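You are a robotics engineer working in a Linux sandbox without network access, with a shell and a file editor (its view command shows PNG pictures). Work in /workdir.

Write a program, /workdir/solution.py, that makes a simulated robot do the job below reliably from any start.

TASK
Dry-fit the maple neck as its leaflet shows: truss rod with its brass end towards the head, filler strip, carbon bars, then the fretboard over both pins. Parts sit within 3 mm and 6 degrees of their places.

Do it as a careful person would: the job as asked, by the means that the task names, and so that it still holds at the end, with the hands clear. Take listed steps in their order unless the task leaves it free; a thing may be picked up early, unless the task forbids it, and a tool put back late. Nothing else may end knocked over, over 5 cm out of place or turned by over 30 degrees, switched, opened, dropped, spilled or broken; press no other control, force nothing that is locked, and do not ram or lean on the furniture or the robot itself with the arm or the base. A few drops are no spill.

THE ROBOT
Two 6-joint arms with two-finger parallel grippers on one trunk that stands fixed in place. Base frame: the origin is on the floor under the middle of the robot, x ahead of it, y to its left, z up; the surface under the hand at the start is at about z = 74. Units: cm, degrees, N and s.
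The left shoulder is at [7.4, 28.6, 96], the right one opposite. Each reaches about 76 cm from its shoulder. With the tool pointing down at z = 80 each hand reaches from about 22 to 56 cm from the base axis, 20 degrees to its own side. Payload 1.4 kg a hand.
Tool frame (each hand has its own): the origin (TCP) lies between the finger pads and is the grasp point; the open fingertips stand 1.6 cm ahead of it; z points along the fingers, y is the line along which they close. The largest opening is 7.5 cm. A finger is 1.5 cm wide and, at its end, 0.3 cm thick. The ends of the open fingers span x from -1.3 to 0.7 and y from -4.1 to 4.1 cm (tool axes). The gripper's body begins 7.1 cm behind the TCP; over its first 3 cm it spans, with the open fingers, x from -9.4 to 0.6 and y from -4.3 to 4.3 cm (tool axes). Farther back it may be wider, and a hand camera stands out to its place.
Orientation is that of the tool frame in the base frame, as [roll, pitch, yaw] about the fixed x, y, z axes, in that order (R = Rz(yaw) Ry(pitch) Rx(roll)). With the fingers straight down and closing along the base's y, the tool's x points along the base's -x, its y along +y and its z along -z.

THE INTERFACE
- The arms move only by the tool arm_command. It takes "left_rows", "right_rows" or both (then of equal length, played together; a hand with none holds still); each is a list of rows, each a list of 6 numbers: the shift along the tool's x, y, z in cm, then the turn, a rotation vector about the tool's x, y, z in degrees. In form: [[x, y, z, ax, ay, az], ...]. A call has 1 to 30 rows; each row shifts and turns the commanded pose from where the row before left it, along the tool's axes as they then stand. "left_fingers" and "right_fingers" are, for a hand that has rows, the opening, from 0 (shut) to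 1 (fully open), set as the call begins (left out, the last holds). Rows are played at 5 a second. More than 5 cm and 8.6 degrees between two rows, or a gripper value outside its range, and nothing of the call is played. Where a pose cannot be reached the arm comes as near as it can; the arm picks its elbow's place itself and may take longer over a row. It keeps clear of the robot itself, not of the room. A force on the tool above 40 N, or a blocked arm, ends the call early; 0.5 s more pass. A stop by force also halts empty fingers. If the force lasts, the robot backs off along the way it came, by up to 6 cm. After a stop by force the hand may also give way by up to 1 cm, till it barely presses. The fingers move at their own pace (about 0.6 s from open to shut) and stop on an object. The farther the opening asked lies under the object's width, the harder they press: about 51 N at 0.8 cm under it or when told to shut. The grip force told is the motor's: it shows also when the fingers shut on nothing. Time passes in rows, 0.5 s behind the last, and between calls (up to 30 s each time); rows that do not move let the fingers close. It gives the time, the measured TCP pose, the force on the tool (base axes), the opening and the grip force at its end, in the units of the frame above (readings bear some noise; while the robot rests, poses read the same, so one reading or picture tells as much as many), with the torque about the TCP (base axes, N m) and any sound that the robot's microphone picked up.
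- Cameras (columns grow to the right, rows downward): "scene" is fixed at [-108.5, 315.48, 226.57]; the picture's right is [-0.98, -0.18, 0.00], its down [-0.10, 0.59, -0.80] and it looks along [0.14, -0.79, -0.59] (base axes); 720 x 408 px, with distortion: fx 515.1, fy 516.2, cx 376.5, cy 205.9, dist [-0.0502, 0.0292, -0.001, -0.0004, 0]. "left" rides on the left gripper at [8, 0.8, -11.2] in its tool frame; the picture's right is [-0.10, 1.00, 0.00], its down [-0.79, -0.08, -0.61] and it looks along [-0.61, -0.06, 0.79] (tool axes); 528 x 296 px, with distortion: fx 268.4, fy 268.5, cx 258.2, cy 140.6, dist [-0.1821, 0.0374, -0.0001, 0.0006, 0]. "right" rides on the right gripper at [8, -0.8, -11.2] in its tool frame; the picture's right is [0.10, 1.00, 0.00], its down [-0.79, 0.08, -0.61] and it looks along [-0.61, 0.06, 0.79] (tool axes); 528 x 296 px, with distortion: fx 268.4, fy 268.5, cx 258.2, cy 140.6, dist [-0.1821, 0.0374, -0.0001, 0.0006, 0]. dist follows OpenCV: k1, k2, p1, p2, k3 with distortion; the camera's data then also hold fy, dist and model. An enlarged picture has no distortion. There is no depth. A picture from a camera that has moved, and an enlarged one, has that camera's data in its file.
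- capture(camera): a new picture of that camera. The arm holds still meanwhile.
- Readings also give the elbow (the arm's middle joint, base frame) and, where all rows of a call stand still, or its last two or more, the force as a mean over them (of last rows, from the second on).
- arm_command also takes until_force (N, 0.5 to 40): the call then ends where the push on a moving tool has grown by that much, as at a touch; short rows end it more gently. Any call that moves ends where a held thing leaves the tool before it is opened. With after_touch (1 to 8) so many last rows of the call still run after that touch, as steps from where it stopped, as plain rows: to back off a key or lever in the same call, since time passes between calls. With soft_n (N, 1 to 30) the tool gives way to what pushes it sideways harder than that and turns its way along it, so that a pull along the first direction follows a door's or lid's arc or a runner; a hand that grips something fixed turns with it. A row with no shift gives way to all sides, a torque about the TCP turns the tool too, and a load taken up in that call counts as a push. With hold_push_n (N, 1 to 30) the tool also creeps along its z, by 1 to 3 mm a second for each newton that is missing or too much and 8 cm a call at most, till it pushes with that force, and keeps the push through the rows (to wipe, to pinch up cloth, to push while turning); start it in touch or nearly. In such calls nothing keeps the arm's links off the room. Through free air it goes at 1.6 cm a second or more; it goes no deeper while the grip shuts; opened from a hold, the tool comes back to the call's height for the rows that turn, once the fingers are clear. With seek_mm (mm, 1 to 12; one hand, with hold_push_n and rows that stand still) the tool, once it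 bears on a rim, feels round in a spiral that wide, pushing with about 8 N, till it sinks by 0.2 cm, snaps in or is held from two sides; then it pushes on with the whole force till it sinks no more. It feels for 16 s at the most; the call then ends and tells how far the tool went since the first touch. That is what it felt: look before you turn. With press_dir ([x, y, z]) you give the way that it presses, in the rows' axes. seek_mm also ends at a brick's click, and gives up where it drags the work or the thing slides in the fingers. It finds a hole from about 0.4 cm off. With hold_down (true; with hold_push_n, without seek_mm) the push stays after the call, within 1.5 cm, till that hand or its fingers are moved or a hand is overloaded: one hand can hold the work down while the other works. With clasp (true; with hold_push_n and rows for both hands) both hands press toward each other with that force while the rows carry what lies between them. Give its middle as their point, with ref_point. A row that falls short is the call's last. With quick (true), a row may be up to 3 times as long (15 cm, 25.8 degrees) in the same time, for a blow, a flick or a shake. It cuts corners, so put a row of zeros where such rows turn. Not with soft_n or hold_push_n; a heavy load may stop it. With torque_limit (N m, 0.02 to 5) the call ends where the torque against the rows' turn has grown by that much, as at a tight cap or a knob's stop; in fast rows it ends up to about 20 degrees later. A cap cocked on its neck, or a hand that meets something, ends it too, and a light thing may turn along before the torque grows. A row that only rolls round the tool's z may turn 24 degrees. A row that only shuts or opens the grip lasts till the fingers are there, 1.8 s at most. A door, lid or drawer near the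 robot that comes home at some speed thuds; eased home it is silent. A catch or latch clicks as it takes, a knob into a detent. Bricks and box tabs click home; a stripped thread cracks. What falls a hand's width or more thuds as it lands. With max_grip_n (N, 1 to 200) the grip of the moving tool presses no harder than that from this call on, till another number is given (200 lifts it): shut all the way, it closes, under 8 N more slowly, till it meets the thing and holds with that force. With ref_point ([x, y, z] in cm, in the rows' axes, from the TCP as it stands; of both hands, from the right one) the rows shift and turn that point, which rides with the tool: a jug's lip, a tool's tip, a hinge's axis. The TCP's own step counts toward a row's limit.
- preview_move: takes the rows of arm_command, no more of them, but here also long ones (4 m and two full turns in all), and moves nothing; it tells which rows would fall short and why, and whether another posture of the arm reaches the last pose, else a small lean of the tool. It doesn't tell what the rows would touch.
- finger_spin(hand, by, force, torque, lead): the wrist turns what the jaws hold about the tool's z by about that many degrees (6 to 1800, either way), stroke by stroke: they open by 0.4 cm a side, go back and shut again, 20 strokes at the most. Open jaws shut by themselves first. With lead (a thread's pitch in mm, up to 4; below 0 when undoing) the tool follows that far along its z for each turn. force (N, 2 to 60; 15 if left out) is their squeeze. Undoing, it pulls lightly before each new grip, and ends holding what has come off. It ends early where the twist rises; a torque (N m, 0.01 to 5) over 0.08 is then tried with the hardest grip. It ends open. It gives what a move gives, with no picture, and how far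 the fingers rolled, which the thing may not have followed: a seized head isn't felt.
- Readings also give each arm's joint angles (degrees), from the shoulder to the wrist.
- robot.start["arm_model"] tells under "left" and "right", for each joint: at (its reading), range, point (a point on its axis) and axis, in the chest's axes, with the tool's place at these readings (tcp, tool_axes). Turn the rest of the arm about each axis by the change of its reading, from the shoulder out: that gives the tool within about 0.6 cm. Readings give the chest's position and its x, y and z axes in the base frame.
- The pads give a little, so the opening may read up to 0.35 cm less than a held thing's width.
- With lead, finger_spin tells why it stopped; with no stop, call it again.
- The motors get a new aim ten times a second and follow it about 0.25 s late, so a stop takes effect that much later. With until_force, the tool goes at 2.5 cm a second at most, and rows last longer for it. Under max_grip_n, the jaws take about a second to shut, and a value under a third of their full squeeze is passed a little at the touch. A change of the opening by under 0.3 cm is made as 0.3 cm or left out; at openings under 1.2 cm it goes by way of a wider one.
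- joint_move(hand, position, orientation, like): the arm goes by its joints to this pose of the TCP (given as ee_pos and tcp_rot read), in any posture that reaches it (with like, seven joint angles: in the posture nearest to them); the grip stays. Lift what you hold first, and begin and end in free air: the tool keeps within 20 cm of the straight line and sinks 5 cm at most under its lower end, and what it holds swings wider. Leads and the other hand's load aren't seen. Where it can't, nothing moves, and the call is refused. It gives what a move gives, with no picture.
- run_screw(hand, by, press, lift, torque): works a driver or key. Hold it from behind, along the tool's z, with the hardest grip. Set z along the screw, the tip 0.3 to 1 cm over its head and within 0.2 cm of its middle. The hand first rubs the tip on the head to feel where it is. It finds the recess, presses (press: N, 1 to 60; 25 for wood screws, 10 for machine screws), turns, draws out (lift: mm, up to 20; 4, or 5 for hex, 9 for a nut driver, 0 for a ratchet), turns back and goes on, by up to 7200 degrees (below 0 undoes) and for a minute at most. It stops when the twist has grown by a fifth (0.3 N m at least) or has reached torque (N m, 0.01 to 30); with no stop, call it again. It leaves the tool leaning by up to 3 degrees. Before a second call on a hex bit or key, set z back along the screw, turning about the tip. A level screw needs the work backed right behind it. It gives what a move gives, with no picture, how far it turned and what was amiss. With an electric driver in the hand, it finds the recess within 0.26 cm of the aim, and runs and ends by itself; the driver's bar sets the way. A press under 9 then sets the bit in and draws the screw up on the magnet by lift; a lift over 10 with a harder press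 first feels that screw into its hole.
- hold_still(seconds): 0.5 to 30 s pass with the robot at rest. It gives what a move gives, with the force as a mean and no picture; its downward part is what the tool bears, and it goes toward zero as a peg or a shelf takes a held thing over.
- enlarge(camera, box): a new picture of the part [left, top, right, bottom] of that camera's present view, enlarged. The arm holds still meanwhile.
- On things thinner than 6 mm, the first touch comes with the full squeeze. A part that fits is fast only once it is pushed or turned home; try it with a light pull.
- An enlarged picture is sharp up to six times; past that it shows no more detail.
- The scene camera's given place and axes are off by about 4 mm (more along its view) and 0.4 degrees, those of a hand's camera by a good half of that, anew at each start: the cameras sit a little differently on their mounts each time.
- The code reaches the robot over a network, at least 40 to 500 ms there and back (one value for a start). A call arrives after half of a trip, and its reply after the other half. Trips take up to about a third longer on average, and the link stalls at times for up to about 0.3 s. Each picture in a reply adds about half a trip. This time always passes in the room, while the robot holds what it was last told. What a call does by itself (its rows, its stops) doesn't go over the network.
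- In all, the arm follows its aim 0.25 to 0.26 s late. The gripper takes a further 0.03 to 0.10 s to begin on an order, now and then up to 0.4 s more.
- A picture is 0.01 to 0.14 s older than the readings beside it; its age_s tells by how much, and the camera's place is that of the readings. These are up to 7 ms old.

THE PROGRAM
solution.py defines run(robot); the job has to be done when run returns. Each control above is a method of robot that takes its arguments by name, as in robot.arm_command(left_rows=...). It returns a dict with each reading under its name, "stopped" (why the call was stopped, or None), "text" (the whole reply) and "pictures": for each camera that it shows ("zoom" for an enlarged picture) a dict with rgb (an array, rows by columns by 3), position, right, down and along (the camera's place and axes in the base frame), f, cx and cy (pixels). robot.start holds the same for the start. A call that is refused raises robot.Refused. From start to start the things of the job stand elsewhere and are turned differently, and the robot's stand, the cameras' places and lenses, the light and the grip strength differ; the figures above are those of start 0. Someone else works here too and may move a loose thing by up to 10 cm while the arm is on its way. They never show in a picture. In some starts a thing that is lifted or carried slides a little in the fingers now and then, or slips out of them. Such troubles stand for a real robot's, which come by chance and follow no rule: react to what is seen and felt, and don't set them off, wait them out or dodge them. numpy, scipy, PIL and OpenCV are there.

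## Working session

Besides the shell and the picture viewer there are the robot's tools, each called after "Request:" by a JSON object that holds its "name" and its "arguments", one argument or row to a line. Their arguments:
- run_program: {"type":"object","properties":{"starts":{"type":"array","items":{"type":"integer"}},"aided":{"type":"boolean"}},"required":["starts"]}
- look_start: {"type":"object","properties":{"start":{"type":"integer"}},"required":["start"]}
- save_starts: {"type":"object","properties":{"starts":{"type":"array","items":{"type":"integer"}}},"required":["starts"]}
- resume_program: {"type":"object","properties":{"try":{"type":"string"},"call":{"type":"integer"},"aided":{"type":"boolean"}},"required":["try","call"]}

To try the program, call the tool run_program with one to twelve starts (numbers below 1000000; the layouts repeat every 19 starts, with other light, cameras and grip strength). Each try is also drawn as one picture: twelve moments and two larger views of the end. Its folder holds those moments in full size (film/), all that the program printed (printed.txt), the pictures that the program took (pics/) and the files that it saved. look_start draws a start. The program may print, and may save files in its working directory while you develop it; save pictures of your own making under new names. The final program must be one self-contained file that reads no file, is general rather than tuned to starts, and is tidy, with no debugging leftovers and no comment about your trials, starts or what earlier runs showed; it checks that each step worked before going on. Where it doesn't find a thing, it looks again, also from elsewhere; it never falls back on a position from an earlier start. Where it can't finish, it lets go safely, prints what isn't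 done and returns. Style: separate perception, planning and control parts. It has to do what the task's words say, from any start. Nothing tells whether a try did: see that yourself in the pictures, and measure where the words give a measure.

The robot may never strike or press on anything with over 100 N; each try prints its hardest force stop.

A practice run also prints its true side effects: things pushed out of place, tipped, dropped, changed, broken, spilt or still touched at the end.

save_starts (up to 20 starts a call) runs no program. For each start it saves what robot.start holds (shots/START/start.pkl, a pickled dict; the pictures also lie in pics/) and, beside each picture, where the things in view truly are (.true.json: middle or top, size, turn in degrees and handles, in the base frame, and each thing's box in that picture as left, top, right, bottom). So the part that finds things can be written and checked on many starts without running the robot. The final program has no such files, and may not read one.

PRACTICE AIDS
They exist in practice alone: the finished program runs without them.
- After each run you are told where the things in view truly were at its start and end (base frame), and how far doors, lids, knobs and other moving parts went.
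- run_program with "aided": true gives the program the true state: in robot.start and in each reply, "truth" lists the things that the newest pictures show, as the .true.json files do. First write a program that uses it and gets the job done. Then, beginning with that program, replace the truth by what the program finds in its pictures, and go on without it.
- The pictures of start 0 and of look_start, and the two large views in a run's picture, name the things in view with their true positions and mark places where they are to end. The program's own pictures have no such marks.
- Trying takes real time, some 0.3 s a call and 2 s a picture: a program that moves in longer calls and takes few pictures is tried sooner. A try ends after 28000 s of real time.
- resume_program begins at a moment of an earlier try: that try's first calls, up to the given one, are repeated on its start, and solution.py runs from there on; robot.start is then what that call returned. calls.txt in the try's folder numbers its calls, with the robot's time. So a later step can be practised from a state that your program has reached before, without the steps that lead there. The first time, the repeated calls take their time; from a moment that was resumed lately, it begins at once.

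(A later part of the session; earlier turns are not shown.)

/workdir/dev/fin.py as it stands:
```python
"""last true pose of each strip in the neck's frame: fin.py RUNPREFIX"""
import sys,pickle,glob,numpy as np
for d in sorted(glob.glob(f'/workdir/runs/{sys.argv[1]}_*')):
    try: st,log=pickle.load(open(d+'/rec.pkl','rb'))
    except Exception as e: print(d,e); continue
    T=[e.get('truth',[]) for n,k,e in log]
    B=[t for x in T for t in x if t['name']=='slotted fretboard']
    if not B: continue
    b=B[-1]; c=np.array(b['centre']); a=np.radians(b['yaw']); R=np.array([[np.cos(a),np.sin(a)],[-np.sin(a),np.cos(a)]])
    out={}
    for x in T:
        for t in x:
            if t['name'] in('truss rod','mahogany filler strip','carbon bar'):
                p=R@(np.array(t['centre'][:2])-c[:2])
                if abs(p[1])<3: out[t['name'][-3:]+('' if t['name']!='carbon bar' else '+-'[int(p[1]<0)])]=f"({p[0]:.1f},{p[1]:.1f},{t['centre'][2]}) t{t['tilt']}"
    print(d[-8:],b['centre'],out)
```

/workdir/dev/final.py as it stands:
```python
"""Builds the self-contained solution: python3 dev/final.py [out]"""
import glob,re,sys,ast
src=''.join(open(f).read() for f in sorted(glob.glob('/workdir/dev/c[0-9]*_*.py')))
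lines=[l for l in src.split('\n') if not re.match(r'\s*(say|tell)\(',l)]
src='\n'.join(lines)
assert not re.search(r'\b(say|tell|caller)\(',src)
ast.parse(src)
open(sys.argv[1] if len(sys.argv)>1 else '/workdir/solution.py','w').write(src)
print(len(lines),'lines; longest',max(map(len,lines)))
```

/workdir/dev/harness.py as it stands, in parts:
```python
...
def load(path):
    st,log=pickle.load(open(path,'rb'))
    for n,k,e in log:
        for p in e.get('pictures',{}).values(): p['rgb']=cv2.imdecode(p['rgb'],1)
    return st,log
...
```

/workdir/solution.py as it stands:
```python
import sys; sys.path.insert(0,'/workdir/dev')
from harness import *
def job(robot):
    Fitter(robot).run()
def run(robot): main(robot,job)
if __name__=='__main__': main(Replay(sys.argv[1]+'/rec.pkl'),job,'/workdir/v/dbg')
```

```bash
cd /workdir; python3 dev/fin.py 032; grep -B16 -m1 "held back" runs/032_start47/log.txt | grep -v "   pic" | cut -c1-200; python3 dev/final.py
```

```text
_start43 [54.0, -10.1, 77.7] {'rod': '(1.1,-0.0,76.3) t0', 'rip': '(-0.2,0.0,77.1) t0', 'bar+': '(-0.2,1.4,76.9) t0', 'bar-': '(-0.2,-1.4,76.9) t0'}
_start44 [45.3, 17.0, 77.7] {'rod': '(1.1,-0.1,76.3) t0', 'rip': '(-0.1,-0.1,77.1) t0', 'bar+': '(0.1,1.3,76.9) t0', 'bar-': '(0.1,-1.3,76.9) t0'}
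_start45 [45.3, 17.0, 77.7] {'rod': '(1.1,0.0,76.3) t0', 'rip': '(-0.1,-0.1,77.1) t0', 'bar+': '(0.1,1.3,76.9) t0', 'bar-': '(0.1,-1.3,76.9) t0'}
_start46 [54.0, -0.1, 77.7] {'rod': '(1.1,-0.0,76.3) t0', 'rip': '(-0.1,0.0,77.1) t0', 'bar+': '(-0.1,1.4,76.9) t0', 'bar-': '(-0.2,-1.3,76.9) t0'}
_start47 [54.0, -0.1, 77.7] {'rod': '(1.0,-0.0,76.3) t0', 'rip': '(-0.1,0.0,77.1) t0', 'bar+': '(0.0,1.4,76.9) t0', 'bar-': '(-0.0,-1.4,76.9) t0'}
_start48 [44.0, -15.0, 77.7] {'rod': '(1.2,-0.0,76.3) t0', 'rip': '(-0.1,0.0,77.1) t0', 'bar+': '(-0.1,1.4,76.9) t0', 'bar-': '(-0.1,-1.4,76.9) t0'}
_start49 [49.0, 0.0, 77.7] {'rod': '(1.1,-0.0,76.3) t0', 'rip': '(-0.1,0.0,77.1) t0', 'bar+': '(0.1,1.4,76.9) t0', 'bar-': '(0.1,-1.3,76.9) t0'}
_start55 [54.0, 0.0, 77.7] {'rod': '(1.1,-0.0,76.3) t0', 'rip': '(0.0,0.0,77.1) t0', 'bar+': '(0.0,1.4,76.9) t0', 'bar-': '(-0.0,-1.3,76.9) t0'}
[269.0] ends [{3}, {3}]
[269.0] fretboard left [64.58  1.19 75.81] grip [-7.58 -0.23  0.46] [ 12.97 -44.     4.59]
   go l 277s #254 [63.8  8.5 83.3] dq [-14.2  26.5 -16.3 -10.3 -51.5 -85.9] eq [ 0.1 -0.4 -0.1 -0.5 -0.2  0.3] e [ 0.21 -0.21  0.59] F [0.0, -0.8, 1.0] gap 7.47
   go r 279s #255 [ 59.6 -21.6  85.5] dq [ -7.8  17.6 -12.9  -4.8  -3.4  -6.9] eq [ 0.1 -0.2  0.2  0.5  0.2  0.1] e [-0.27  0.01  0.03] F [-7.1, -0.8, -0.2] gap 7.51
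[278.9] see [3, 3, 3]
   go l 282s #259 [64.3  7.8 78.1] dq [ 0.2  7.9 -4.5 -2.6  0.3 -0.3] eq [ 0.2 -0.3  0.6 -0.4  0.1  0.1] e [-0.04 -0.14  0.08] F [-3.1, 1.8, 1.7] gap 7.47
[282.5] grasp miss [ 0.08 -0.11  1.5 ]
   go l 286s #262 [65.4  8.2 78.6] dq [-0.1  2.4 -1.3 -0.9 -0.2 -0.1] eq [-0.6 -1.  -1.4  0.4 -1.   0.5] e [0.82 0.16 1.94] F [2.3, 0.7, 1.7] gap 7.47
[285.9] TROUBLE the left arm was held back
2178 lines; longest 138
```

```bash
cd /workdir; grep -l "no longer where" runs/*/log.txt | tr '\n' ' '; cat > /tmp/mv.py <<'EOF'
import pickle,glob,numpy as np,sys
for d in sorted(glob.glob('/workdir/runs/0[1-3]*')):
    try: st,log=pickle.load(open(d+'/rec.pkl','rb'))
    except Exception: continue
    seen={}; out=[]
    for i,(n,k,e) in enumerate([(0,0,st)]+log):
        for t in e.get('truth',[]) or []:
            if t['name'] in('carbon bar','tuner bushing','gold tuner'): continue
            p=np.array(t['centre']); q=seen.get(t['name'])
            if q is not None and np.hypot(*(p-q)[:2])>1.5 and abs(p[2]-q[2])<.3 and p[2]<76: out.append((i,t['name'],q.tolist(),p.tolist()))
            seen[t['name']]=p
    out=[o for o in out if o[1]!='slotted fretboard' or o[0]<150]
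    if out: print(d[-12:],out[:3])
EOF
timeout 560 python3 /tmp/mv.py
```

```text
runs/013_start1/log.txt runs/014_start0/log.txt runs/014_start2/log.txt runs/014_start5/log.txt runs/015_start5/log.txt runs/018_start18/log.txt runs/023_start36/log.txt runs/023_start37/log.txt runs/025_start37/log.txt runs/027_start33/log.txt runs/028_start37/log.txt runs/029_start0/log.txt /015_start11 [(26, 'slotted fretboard', [60.6, -7.2, 75.5], [58.9, -7.2, 75.5])]
s/015_start3 [(42, 'slotted fretboard', [58.7, -7.9, 75.5], [60.3, -8.3, 75.5])]
/016_start11 [(26, 'slotted fretboard', [60.6, -7.2, 75.5], [58.9, -7.2, 75.5])]
/016_start18 [(28, 'slotted fretboard', [65.9, -14.7, 75.5], [64.3, -14.6, 75.5])]
/018_start11 [(26, 'slotted fretboard', [60.6, -7.2, 75.5], [58.9, -7.2, 75.5])]
```

```bash
cd /workdir; cat dev/sol_board.py; cp dev/sol_board.py solution.py
```

```text
import sys; sys.path.insert(0,'/workdir/dev')
from harness import *
def job(robot):
    F=Fitter(robot); F.parts=F.parts[4:]; F.ATTEMPTS=3; F.run()
def run(robot): main(robot,job)
if __name__=='__main__': main(Replay(sys.argv[1]+'/rec.pkl'),job,'/workdir/v/dbg')
```

Request:
{"name": "run_program", "arguments": {
  "starts": [66,85,104,123,74,93,112,131,75,94],
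  "aided": true
}}

```text
start 66: the program ran to its end; ended at 150 s after 112 calls; force stops 0; side effects: none; picture: runs/033_start66/film.png
truly, at the start (base frame, cm): truss rod middle [40.9, 3.7, 75.7], turned -87.0 degrees; mahogany filler strip middle [34.9, 3.4, 75.5], turned -87.0 degrees; carbon bar middle [37.9, 3.5, 75.7], turned -87.0 degrees; carbon bar middle [44.0, 3.0, 75.7], turned -87.0 degrees; slotted fretboard middle [64.7, 0.7, 75.5], turned -91.0 degrees; strip rest middle [39.4, 3.9, 74.7], turned -87.0 degrees; tuner bushing middle [36.5, 35.5, 75.6], turned -5.0 degrees; tuner bushing middle [36.5, 38.7, 75.6], turned -22.0 degrees; tuner bushing middle [36.5, 41.9, 75.6], turned -39.0 degrees; bushing block middle [36.5, 43.5, 74.8], turned -90.0 degrees; tuner bushing middle [36.5, 45.1, 75.6], turned -56.0 degrees; slotted bone nut middle [41.8, 43.5, 74.5], turned -86.0 degrees; tuner bushing middle [36.5, 48.3, 75.6], turned -73.0 degrees; fretboard rest middle [64.7, 0.7, 74.6], turned -91.0 degrees; tuner bushing middle [36.5, 51.5, 75.6], turned -90.0 degrees
truly, at the end (base frame, cm): truss rod middle [40.9, 3.7, 75.7], turned -87.0 degrees; mahogany filler strip middle [34.9, 3.4, 75.5], turned -87.0 degrees; carbon bar middle [37.9, 3.5, 75.7], turned -87.0 degrees; carbon bar middle [44.0, 3.0, 75.7], turned -87.0 degrees; slotted fretboard middle [54.0, -0.1, 77.7], turned -90.0 degrees; bushing block middle [36.5, 43.5, 74.8], turned -90.0 degrees; strip rest middle [39.4, 3.9, 74.7], turned -87.0 degrees
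[ 77.7] left True [ 2.28 -0.64  0.7   2.28 -0.62  0.39  2.28 -0.6   0.08]
[143.4] left True [0.07 0.02 0.07 0.07 0.02 0.07 0.07 0.03 0.07]
real 219 sim 150.0 at 07:01:05

start 85: the program ran to its end; ended at 176 s after 143 calls; force stops 0; side effects: none; picture: runs/033_start85/film.png
truly, at the start (base frame, cm): truss rod middle [40.9, 3.7, 75.7], turned -87.0 degrees; mahogany filler strip middle [34.9, 3.4, 75.5], turned -87.0 degrees; carbon bar middle [37.9, 3.5, 75.7], turned -87.0 degrees; carbon bar middle [44.0, 3.0, 75.7], turned -87.0 degrees; slotted fretboard middle [64.7, 0.7, 75.5], turned -91.0 degrees; strip rest middle [39.4, 3.9, 74.7], turned -87.0 degrees; tuner bushing middle [36.5, 35.5, 75.6], turned -5.0 degrees; tuner bushing middle [36.5, 38.7, 75.6], turned -22.0 degrees; tuner bushing middle [36.5, 41.9, 75.6], turned -39.0 degrees; bushing block middle [36.5, 43.5, 74.8], turned -90.0 degrees
truly, at the end (base frame, cm): truss rod middle [40.9, 3.7, 75.7], turned -87.0 degrees; mahogany filler strip middle [34.9, 3.4, 75.5], turned -87.0 degrees; carbon bar middle [37.9, 3.5, 75.7], turned -87.0 degrees; carbon bar middle [44.0, 3.0, 75.7], turned -87.0 degrees; slotted fretboard middle [54.0, -0.1, 77.7], turned -90.0 degrees; bushing block middle [36.5, 43.5, 74.8], turned -90.0 degrees; strip rest middle [39.4, 3.9, 74.7], turned -87.0 degrees
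[ 37.2] TROUBLE the left arm was held back
[ 97.7] left True [ 2.25 -0.51  0.68  2.25 -0.55  0.37  2.25 -0.58  0.06]
[169.6] left True [0.06 0.05 0.06 0.06 0.03 0.06 0.06 0.01 0.06]
real 267 sim 175.9 at 07:01:55

start 104: the program ran to its end; ended at 225 s after 193 calls; force stops 0; side effects: none; picture: runs/033_start104/film.png
truly, at the start (base frame, cm): truss rod middle [40.9, 3.7, 75.7], turned -87.0 degrees; mahogany filler strip middle [34.9, 3.4, 75.5], turned -87.0 degrees; carbon bar middle [37.9, 3.5, 75.7], turned -87.0 degrees; carbon bar middle [44.0, 3.0, 75.7], turned -87.0 degrees; slotted fretboard middle [64.7, 0.7, 75.5], turned -91.0 degrees; tuner bushing middle [36.5, 35.5, 75.6], turned -5.0 degrees; tuner bushing middle [36.5, 38.7, 75.6], turned -22.0 degrees; strip rest middle [39.4, 3.9, 74.7], turned -87.0 degrees; tuner bushing middle [36.5, 41.9, 75.6], turned -39.0 degrees; bushing block middle [36.5, 43.5, 74.8], turned -90.0 degrees; tuner bushing middle [36.5, 45.1, 75.6], turned -56.0 degrees; slotted bone nut middle [41.8, 43.5, 74.5], turned -86.0 degrees; tuner bushing middle [36.5, 48.3, 75.6], turned -73.0 degrees; tuner bushing middle [36.5, 51.5, 75.6], turned -90.0 degrees; fretboard rest middle [64.7, 0.7, 74.6], turned -91.0 degrees; gold tuner middle [38.6, 58.5, 76.0], turned -90.0 degrees
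truly, at the end (base frame, cm): truss rod middle [40.9, 3.7, 75.7], turned -87.0 degrees; mahogany filler strip middle [34.9, 3.4, 75.5], turned -87.0 degrees; carbon bar middle [37.9, 3.5, 75.7], turned -87.0 degrees; carbon bar middle [44.0, 3.0, 75.7], turned -87.0 degrees; slotted fretboard middle [54.0, 0.0, 77.7], turned -90.0 degrees; bushing block middle [36.5, 43.5, 74.8], turned -90.0 degrees; strip rest middle [39.4, 3.9, 74.7], turned -87.0 degrees
[ 66.2] TROUBLE the left arm did not finish a move: stopped in row 9 (left hand): the held thing left the tool; the commanded pose is now the measured one
[149.2] left True [ 2.24 -0.73  0.7   2.25 -0.7   0.39  2.25 -0.66  0.07]
[218.9] left True [0.03 0.02 0.07 0.03 0.03 0.07 0.03 0.04 0.06]
real 329 sim 225.0 at 07:03:21

start 123: the program ran to its end; ended at 183 s after 125 calls; force stops 0; side effects: none; picture: runs/033_start123/film.png
truly, at the start (base frame, cm): truss rod middle [40.9, 3.7, 75.7], turned -87.0 degrees; mahogany filler strip middle [34.9, 3.4, 75.5], turned -87.0 degrees; carbon bar middle [37.9, 3.5, 75.7], turned -87.0 degrees; carbon bar middle [44.0, 3.0, 75.7], turned -87.0 degrees; slotted fretboard middle [64.7, 0.7, 75.5], turned -91.0 degrees; strip rest middle [39.4, 3.9, 74.7], turned -87.0 degrees; tuner bushing middle [36.5, 35.5, 75.6], turned -5.0 degrees; tuner bushing middle [36.5, 38.7, 75.6], turned -22.0 degrees; tuner bushing middle [36.5, 41.9, 75.6], turned -39.0 degrees; bushing block middle [36.5, 43.5, 74.8], turned -90.0 degrees; tuner bushing middle [36.5, 45.1, 75.6], turned -56.0 degrees; slotted bone nut middle [41.8, 43.5, 74.5], turned -86.0 degrees; tuner bushing middle [36.5, 48.3, 75.6], turned -73.0 degrees; tuner bushing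 middle [36.5, 51.5, 75.6], turned -90.0 degrees
truly, at the end (base frame, cm): truss rod middle [40.9, 3.7, 75.7], turned -87.0 degrees; mahogany filler strip middle [34.9, 3.4, 75.5], turned -87.0 degrees; carbon bar middle [37.9, 3.5, 75.7], turned -87.0 degrees; carbon bar middle [44.0, 3.0, 75.7], turned -87.0 degrees; slotted fretboard middle [54.0, 0.0, 77.7], turned -90.0 degrees; bushing block middle [36.5, 43.5, 74.8], turned -90.0 degrees; strip rest middle [39.4, 3.9, 74.7], turned -87.0 degrees; gold tuner middle [38.6, 58.5, 76.0], turned -90.0 degrees
[ 88.1] left True [ 2.23 -0.29  0.69  2.23 -0.36  0.37  2.23 -0.44  0.06]
[175.4] left True [-0.02  0.01  0.06 -0.02  0.02  0.07 -0.02  0.03  0.07]
real 266 sim 182.4 at 07:01:20

start 74: the program ran to its end; ended at 185 s after 113 calls; force stops 0; side effects: none; picture: runs/033_start74/film.png
truly, at the start (base frame, cm): truss rod middle [41.5, -9.5, 75.7], turned -88.0 degrees; mahogany filler strip middle [35.5, -9.6, 75.5], turned -88.0 degrees; carbon bar middle [38.5, -9.6, 75.7], turned -88.0 degrees; carbon bar middle [44.5, -10.2, 75.7], turned -88.0 degrees; slotted fretboard middle [64.7, -0.4, 75.5], turned -90.0 degrees; strip rest middle [40.0, -9.2, 74.7], turned -88.0 degrees; tuner bushing middle [36.5, 35.5, 75.6], turned -5.0 degrees; tuner bushing middle [36.5, 38.7, 75.6], turned -22.0 degrees; tuner bushing middle [36.5, 41.9, 75.6], turned -39.0 degrees; bushing block middle [36.5, 43.5, 74.8], turned -90.0 degrees; tuner bushing middle [36.5, 45.1, 75.6], turned -56.0 degrees; slotted bone nut middle [41.8, 43.5, 74.5], turned -86.0 degrees; fretboard rest middle [64.7, -0.4, 74.6], turned -90.0 degrees; tuner bushing middle [36.5, 48.3, 75.6], turned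 -73.0 degrees
truly, at the end (base frame, cm): truss rod middle [41.5, -9.5, 75.7], turned -88.0 degrees; mahogany filler strip middle [35.5, -9.6, 75.5], turned -88.0 degrees; carbon bar middle [38.5, -9.6, 75.7], turned -88.0 degrees; carbon bar middle [44.5, -10.2, 75.7], turned -88.0 degrees; slotted fretboard middle [54.0, 0.0, 77.7], turned -90.0 degrees; bushing block middle [36.5, 43.5, 74.8], turned -90.0 degrees; strip rest middle [40.0, -9.2, 74.7], turned -88.0 degrees
[ 91.4] left True [ 2.27 -0.58  0.12  2.27 -0.55  0.39  2.27 -0.53  0.66]
[177.1] left True [-0.01  0.07  0.03 -0.01  0.05  0.07 -0.02  0.03  0.11]
real 256 sim 184.6 at 07:02:09

start 93: the program ran to its end; ended at 219 s after 177 calls; force stops 0; side effects: none; picture: runs/033_start93/film.png
truly, at the start (base frame, cm): truss rod middle [41.5, -9.5, 75.7], turned -88.0 degrees; mahogany filler strip middle [35.5, -9.6, 75.5], turned -88.0 degrees; carbon bar middle [38.5, -9.6, 75.7], turned -88.0 degrees; carbon bar middle [44.5, -10.2, 75.7], turned -88.0 degrees; slotted fretboard middle [64.7, -0.4, 75.5], turned -90.0 degrees; strip rest middle [40.0, -9.2, 74.7], turned -88.0 degrees; tuner bushing middle [36.5, 35.5, 75.6], turned -5.0 degrees; tuner bushing middle [36.5, 38.7, 75.6], turned -22.0 degrees; tuner bushing middle [36.5, 41.9, 75.6], turned -39.0 degrees
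truly, at the end (base frame, cm): truss rod middle [41.5, -9.5, 75.7], turned -88.0 degrees; mahogany filler strip middle [35.5, -9.6, 75.5], turned -88.0 degrees; carbon bar middle [38.5, -9.6, 75.7], turned -88.0 degrees; carbon bar middle [44.5, -10.2, 75.7], turned -88.0 degrees; slotted fretboard middle [54.0, 0.0, 77.7], turned -90.0 degrees; bushing block middle [36.5, 43.5, 74.8], turned -90.0 degrees; strip rest middle [40.0, -9.2, 74.7], turned -88.0 degrees; gold tuner middle [38.6, 64.4, 76.0], turned -95.0 degrees
[ 41.5] TROUBLE the left arm did not finish a move: stopped in row 7 (left hand): the held thing left the tool; the commanded pose is now the measured one
[145.4] left True [ 2.27 -0.45  0.71  2.27 -0.51  0.39  2.27 -0.56  0.07]
[212.7] left True [-0.    0.01  0.06 -0.    0.02  0.07 -0.    0.04  0.08]
real 329 sim 218.9 at 07:02:56

start 112: the program ran to its end; ended at 244 s after 177 calls; force stops 0; side effects: none; picture: runs/033_start112/film.png
truly, at the start (base frame, cm): truss rod middle [41.5, -9.5, 75.7], turned -88.0 degrees; mahogany filler strip middle [35.5, -9.6, 75.5], turned -88.0 degrees; carbon bar middle [38.5, -9.6, 75.7], turned -88.0 degrees; carbon bar middle [44.5, -10.2, 75.7], turned -88.0 degrees; slotted fretboard middle [64.7, -0.4, 75.5], turned -90.0 degrees; strip rest middle [40.0, -9.2, 74.7], turned -88.0 degrees; tuner bushing middle [36.5, 35.5, 75.6], turned -5.0 degrees; tuner bushing middle [36.5, 38.7, 75.6], turned -22.0 degrees; fretboard rest middle [64.7, -0.4, 74.6], turned -90.0 degrees; tuner bushing middle [36.5, 41.9, 75.6], turned -39.0 degrees
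truly, at the end (base frame, cm): truss rod middle [41.5, -9.5, 75.7], turned -88.0 degrees; mahogany filler strip middle [35.5, -9.6, 75.5], turned -88.0 degrees; carbon bar middle [38.5, -9.6, 75.7], turned -88.0 degrees; carbon bar middle [44.5, -10.2, 75.7], turned -88.0 degrees; slotted fretboard middle [54.0, 0.0, 77.7], turned -90.0 degrees; bushing block middle [36.5, 43.5, 74.8], turned -90.0 degrees; strip rest middle [40.0, -9.2, 74.7], turned -88.0 degrees
[107.2] left True [ 2.19 -0.42  0.69  2.2  -0.39  0.38  2.2  -0.36  0.07]
[138.2] TROUBLE the left arm did not finish a move: stopped in row 7 (left hand): the held thing left the tool; the commanded pose is now the measured one
[236.2] left True [-0.03 -0.03  0.06 -0.03 -0.01  0.07 -0.02  0.02  0.07]
real 352 sim 243.4 at 07:03:19

start 131: the program ran to its end; ended at 194 s after 155 calls; force stops 0; side effects: none; picture: runs/033_start131/film.png
truly, at the start (base frame, cm): truss rod middle [41.5, -9.5, 75.7], turned -88.0 degrees; mahogany filler strip middle [35.5, -9.6, 75.5], turned -88.0 degrees; carbon bar middle [38.5, -9.6, 75.7], turned -88.0 degrees; carbon bar middle [44.5, -10.2, 75.7], turned -88.0 degrees; slotted fretboard middle [64.7, -0.4, 75.5], turned -90.0 degrees; strip rest middle [40.0, -9.2, 74.7], turned -88.0 degrees; tuner bushing middle [36.5, 35.5, 75.6], turned -5.0 degrees; tuner bushing middle [36.5, 38.7, 75.6], turned -22.0 degrees; tuner bushing middle [36.5, 41.9, 75.6], turned -39.0 degrees; bushing block middle [36.5, 43.5, 74.8], turned -90.0 degrees; tuner bushing middle [36.5, 45.1, 75.6], turned -56.0 degrees
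truly, at the end (base frame, cm): truss rod middle [41.5, -9.5, 75.7], turned -88.0 degrees; mahogany filler strip middle [35.5, -9.6, 75.5], turned -88.0 degrees; carbon bar middle [38.5, -9.6, 75.7], turned -88.0 degrees; carbon bar middle [44.5, -10.2, 75.7], turned -88.0 degrees; slotted fretboard middle [53.9, 0.0, 77.7], turned -90.0 degrees; bushing block middle [36.5, 43.5, 74.8], turned -90.0 degrees; strip rest middle [40.0, -9.2, 74.7], turned -88.0 degrees
[105.2] left True [ 2.24 -0.92  0.08  2.25 -0.85  0.38  2.25 -0.78  0.68]
[187.8] left True [-0.01 -0.04  0.04 -0.01 -0.06  0.06 -0.01 -0.09  0.08]
real 303 sim 194.0 at 07:01:59

start 75: the program ran to its end; ended at 338 s after 230 calls; force stops 0; side effects: none; picture: runs/033_start75/film.png
truly, at the start (base frame, cm): truss rod middle [39.9, -10.4, 75.7], turned -86.0 degrees; mahogany filler strip middle [33.9, -10.8, 75.5], turned -86.0 degrees; carbon bar middle [36.9, -10.7, 75.7], turned -86.0 degrees; carbon bar middle [42.9, -11.0, 75.7], turned -86.0 degrees; slotted fretboard middle [65.9, -14.7, 75.5], turned -87.0 degrees; strip rest middle [38.3, -10.1, 74.7], turned -86.0 degrees; tuner bushing middle [36.5, 25.5, 75.6], turned -5.0 degrees; tuner bushing middle [36.5, 28.7, 75.6], turned -22.0 degrees; tuner bushing middle [36.5, 31.9, 75.6], turned -39.0 degrees; bushing block middle [36.5, 33.5, 74.8], turned -90.0 degrees; tuner bushing middle [36.5, 35.1, 75.6], turned -56.0 degrees; slotted bone nut middle [41.8, 33.5, 74.5], turned -86.0 degrees; tuner bushing middle [36.5, 38.3, 75.6], turned -73.0 degrees; tuner bushing middle [36.5, 41.5, 75.6], turned -90.0 degrees; fretboard rest middle [65.9, -14.7, 74.6], turned -87.0 degrees
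truly, at the end (base frame, cm): truss rod middle [39.9, -10.4, 75.7], turned -86.0 degrees; mahogany filler strip middle [33.9, -10.8, 75.5], turned -86.0 degrees; carbon bar middle [36.9, -10.7, 75.7], turned -86.0 degrees; carbon bar middle [42.9, -11.0, 75.7], turned -86.0 degrees; slotted fretboard middle [54.0, -10.0, 77.7], turned -90.0 degrees; bushing block middle [36.5, 33.5, 74.8], turned -90.0 degrees; strip rest middle [38.3, -10.1, 74.7], turned -86.0 degrees
[117.6] left True [ 2.22 -0.14  0.12  2.2  -0.36  0.41  2.18 -0.58  0.7 ]
[179.2] retry board
[206.6] retry board
[233.8] retry board
[270.6] retry board
[273.8] TROUBLE the fretboard did not go over its pins
[330.3] left True [ 0.01 -0.01  0.12  0.01  0.03  0.08  0.01  0.06  0.04]
real 507 sim 337.5 at 07:05:23

start 94: the program ran to its end; ended at 231 s after 187 calls; force stops 0; side effects: none; picture: runs/033_start94/film.png
truly, at the start (base frame, cm): truss rod middle [39.9, -10.4, 75.7], turned -86.0 degrees; mahogany filler strip middle [33.9, -10.8, 75.5], turned -86.0 degrees; carbon bar middle [36.9, -10.7, 75.7], turned -86.0 degrees; carbon bar middle [42.9, -11.0, 75.7], turned -86.0 degrees; slotted fretboard middle [65.9, -14.7, 75.5], turned -87.0 degrees; strip rest middle [38.3, -10.1, 74.7], turned -86.0 degrees; tuner bushing middle [36.5, 25.5, 75.6], turned -5.0 degrees; tuner bushing middle [36.5, 28.7, 75.6], turned -22.0 degrees; tuner bushing middle [36.5, 31.9, 75.6], turned -39.0 degrees; bushing block middle [36.5, 33.5, 74.8], turned -90.0 degrees; tuner bushing middle [36.5, 35.1, 75.6], turned -56.0 degrees; slotted bone nut middle [41.8, 33.5, 74.5], turned -86.0 degrees; tuner bushing middle [36.5, 38.3, 75.6], turned -73.0 degrees; tuner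 bushing middle [36.5, 41.5, 75.6], turned -90.0 degrees
truly, at the end (base frame, cm): truss rod middle [39.9, -10.4, 75.7], turned -86.0 degrees; mahogany filler strip middle [33.9, -10.8, 75.5], turned -86.0 degrees; carbon bar middle [36.9, -10.7, 75.7], turned -86.0 degrees; carbon bar middle [42.9, -11.0, 75.7], turned -86.0 degrees; slotted fretboard middle [54.0, -10.0, 77.7], turned -90.0 degrees; tuner bushing middle [36.5, 25.5, 75.6], turned -5.0 degrees; bushing block middle [36.5, 33.5, 74.8], turned -90.0 degrees; slotted bone nut middle [41.8, 33.5, 74.5], turned -86.0 degrees; strip rest middle [38.3, -10.1, 74.7], turned -86.0 degrees; gold tuner middle [38.6, 48.5, 76.0], turned -90.0 degrees; gold tuner middle [38.6, 54.4, 76.0], turned -95.0 degrees; gold tuner middle [38.7, 59.8, 76.0], turned -78.0 degrees
[ 71.0] TROUBLE the fretboard is no longer where it was
[162.0] left True [ 2.11 -0.42  0.11  2.1  -0.48  0.39  2.1  -0.55  0.68]
[224.7] left True [-0.01 -0.08  0.11 -0.   -0.02  0.08  0.    0.04  0.04]
real 343 sim 231.4 at 07:02:39
```

```bash
cd /workdir; awk '/left True/{p++} p==1' runs/033_start75/log.txt | grep "^\[" | cut -c1-130 | sed -n 6,66p; grep -B22 -m1 "no longer" runs/033_start94/log.txt | cut -c1-200
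```

```text
[137.0] grasp miss [0.   0.26 0.24]
[140.1] grasp miss [-0.03  0.02 -0.02]
[142.1] gap 5.21
[145.4] see [3, 3, 3]
[145.4] fretboard in hand 5.21 [-0.03  0.01 -0.18] [-0.31  0.01 -0.12]
[150.9] see [3, 3, 3]
[157.3] hover WW [0.39 0.07 0.71 0.38 0.04 1.13 0.37 0.01 1.54]
[160.9] hover WW [0.24 0.24 1.16 0.23 0.13 1.56 0.22 0.03 1.96]
[163.3] first_pin/settle WW [ 0.25 -0.1   0.72  0.25 -0.09  1.26  0.24 -0.07  1.81]
[172.8] first_pin WW [ 0.01 -0.11  0.15  0.01 -0.04  0.87  0.    0.03  1.59]
[179.2] second_pin WW [-0.01 -0.09  0.38 -0.01 -0.03  0.28 -0.    0.03  0.18]
[179.2] retry board
[182.5] withdraw WW [ 0.08 -0.01  2.41  0.08 -0.02  2.36  0.08 -0.03  2.31]
[185.9] hover WW [ 0.08 -0.01  0.74  0.08  0.02  1.25  0.07  0.06  1.76]
[195.5] first_pin WW [ 0.02 -0.09  0.16  0.01 -0.11  0.79 -0.   -0.13  1.43]
[197.8] second_pin/settle WW [-0.02 -0.05  0.16 -0.01  0.09  0.76 -0.01  0.24  1.37]
[200.2] second_pin/settle WW [-0.03 -0.06  0.15 -0.03  0.01  0.76 -0.03  0.09  1.37]
[206.6] second_pin WW [ 0.02 -0.03  0.37  0.02 -0.    0.27  0.03  0.02  0.17]
[206.6] retry board
[209.6] withdraw WW [ 0.05 -0.15  2.35  0.05 -0.17  2.3   0.04 -0.19  2.25]
[213.1] hover WW [ 0.47  0.08  0.93  0.46  0.03  1.31  0.46 -0.02  1.7 ]
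[215.5] first_pin/settle WW [ 0.43  0.06  0.88  0.42  0.01  1.29  0.41 -0.04  1.7 ]
[225.0] first_pin WW [ 0.05 -0.08  0.16  0.03 -0.08  0.97  0.02 -0.08  1.78]
[227.4] second_pin/settle WW [ 0.02 -0.06  0.16  0.   -0.06  0.95 -0.01 -0.05  1.73]
[233.8] second_pin WW [-0.04 -0.06  0.38 -0.04 -0.03  0.28 -0.04  0.    0.18]
[233.8] retry board
[237.0] withdraw WW [ 0.05 -0.09  2.41  0.05 -0.08  2.37  0.05 -0.07  2.33]
[240.5] hover WW [0.17 0.15 0.88 0.16 0.08 1.32 0.15 0.02 1.76]
[242.9] first_pin/settle WW [ 0.18 -0.18  0.72  0.18 -0.11  1.19  0.18 -0.04  1.66]
[245.3] first_pin/settle WW [0.13 0.11 1.15 0.12 0.08 1.31 0.12 0.04 1.48]
[247.8] first_pin/settle WW [ 0.21 -0.23  0.8   0.22 -0.09  1.2   0.22  0.06  1.59]
[250.2] first_pin/settle WW [ 0.06 -0.07  1.02  0.06 -0.1   1.21  0.05 -0.13  1.4 ]
[261.8] first_pin WW [ 0.04 -0.1   0.17  0.04  0.06  0.83  0.04  0.22  1.5 ]
[264.2] second_pin/settle WW [ 0.02 -0.1   0.16  0.01 -0.05  0.83  0.    0.01  1.5 ]
[270.6] second_pin WW [-0.02 -0.06  0.39 -0.02 -0.02  0.28 -0.01  0.02  0.17]
[270.6] retry board
[273.8] withdraw WW [0.04 0.13 2.81 0.03 0.09 2.72 0.03 0.06 2.63]
[273.8] TROUBLE the fretboard did not go over its pins
[280.3] see [3, 3, 3]
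[286.6] hover WW [ 0.23 -0.04  1.17  0.23  0.05  1.39  0.24  0.14  1.6 ]
[289.0] first_pin/settle WW [ 0.29 -0.09  0.72  0.29 -0.13  1.09  0.28 -0.17  1.45]
[298.4] first_pin WW [ 0.04 -0.    0.24  0.03  0.1   0.87  0.03  0.2   1.51]
[300.7] second_pin/settle WW [ 0.03 -0.02  0.24  0.03  0.06  0.89  0.03  0.13  1.55]
[307.1] second_pin WW [ 0.01 -0.    0.37  0.01 -0.01  0.38  0.01 -0.02  0.39]
[314.8] second_pin WW [ 0.01  0.01  0.3   0.01  0.    0.21  0.01 -0.    0.12]
[323.0] see [3, 3, 3]
   pic 27 l z3.4 neck 12/1.00 boar 291/0.96/0.97
[ 46.1] see [3, 3, 3]
[ 46.1] swung 0.32081251855227766 [-0.47  0.07  0.02] [ 0.11 -0.    0.7 ]
   go r 49s #40 [ 65.6 -24.5  80.5] dq [-0.1 -5.8 -1.3  7.1  0.  -0.2] eq [-0.1  0.5 -0.2  0.  -0.4 -0. ] e [-0.07  0.03 -0.39] F [-0.1, -0.4, -2.4] gap 0.0
[ 49.3] fretboard right [ 65.55 -12.43  75.83] grip [ 3.6  -0.22  0.5 ] [12.69 39.03 -5.12]
   go r 58s #42 [ 62.8 -18.7  81.6] dq [   4.6   11.5  -31.6   34.1  -31.9 -155.3] eq [ 0.   0.4 -0.8  0.6  0.2  0.1] e [-0.01 -0.   -0.07] F [-0.7, -0.7, 0.6] gap 7.43
   go l 59s #43 [59.9  7.6 85.2] dq [-0.6  2.3 -4.3  1.1 -1.  -1.3] eq [-0.  -0.2  0.6 -0.4  0.3 -0. ] e [-0.02  0.12 -0.06] F [-7.3, 2.5, -0.8] gap 7.5
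   pic 28 l z1.0 neck 115/1.00 boar 200/0.97/0.98
   pic 29 r z1.0 neck 192/0.96 boar 98/0.97/0.96
   pic 30 l z3.1 neck 11/1.00 boar 287/0.96/0.96
[ 59.1] see [3, 3, 3]
   go r 63s #47 [ 63.7 -18.4  77.1] dq [ 0.2  5.9 -1.6 -4.8  0.   0.2] eq [ 0.1  0.4 -0.7  0.2  0.4  0.2] e [ 0.07  0.03 -0.13] F [-0.2, -0.2, 1.4] gap 7.43
   pic 31 r z2.4 neck 20/0.97 boar 93/1.00/1.00
[ 62.8] grasp miss [ 0.03 -0.11  1.52]
   go r 65s #49 [ 63.7 -18.4  75.9] dq [-0.1  1.8 -0.3 -1.6 -0.6 -0.2] eq [ 0.1 -1.   1.6 -0.7  0.2 -0.1] e [-0.1   0.07  0.23] F [-3.2, -0.5, 2.3] gap 7.43
   pic 32 r z2.3 neck 10/0.77 boar 107/1.00/1.00
[ 65.3] grasp miss [-0.07 -0.13  0.33]
   go r 68s #51 [ 63.8 -18.5  75.5] dq [-0.2  1.3 -2.   1.  -0.2  0.1] eq [-0.1  0.2 -0.5  0.6 -0.2 -0.1] e [-0.04 -0.11  0.  ] F [2.9, -0.9, 2.0] gap 7.45
   pic 33 r z2.3 neck 9/0.69 neck 14/0.93 boar 111/0.72/0.98 |neck [0.11 0.33 0.23] [ 0.86 -0.05  0.05] |fret [-0.49 -0.14 -0.37] [-0.26  0.29  0.25]
[ 68.2] grasp miss [ 0.52 -0.31  0.11]
   go r 71s #53 [ 64.1 -18.2  75.6] dq [ 0.5  0.2  0.2 -1.4  0.   0.2] eq [-0.2 -0.1  0.  -0.  -0.  -0.2] e [ 0.08 -0.16  0.09] F [1.0, -1.2, 3.9] gap 7.45
   pic 34 r z2.3 neck 11/1.00 boar 114/0.37/0.17 |neck [0.09 0.14 0.08] [ 0.31 -0.04 -0.07]
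[ 71.0] TROUBLE the fretboard is no longer where it was
```

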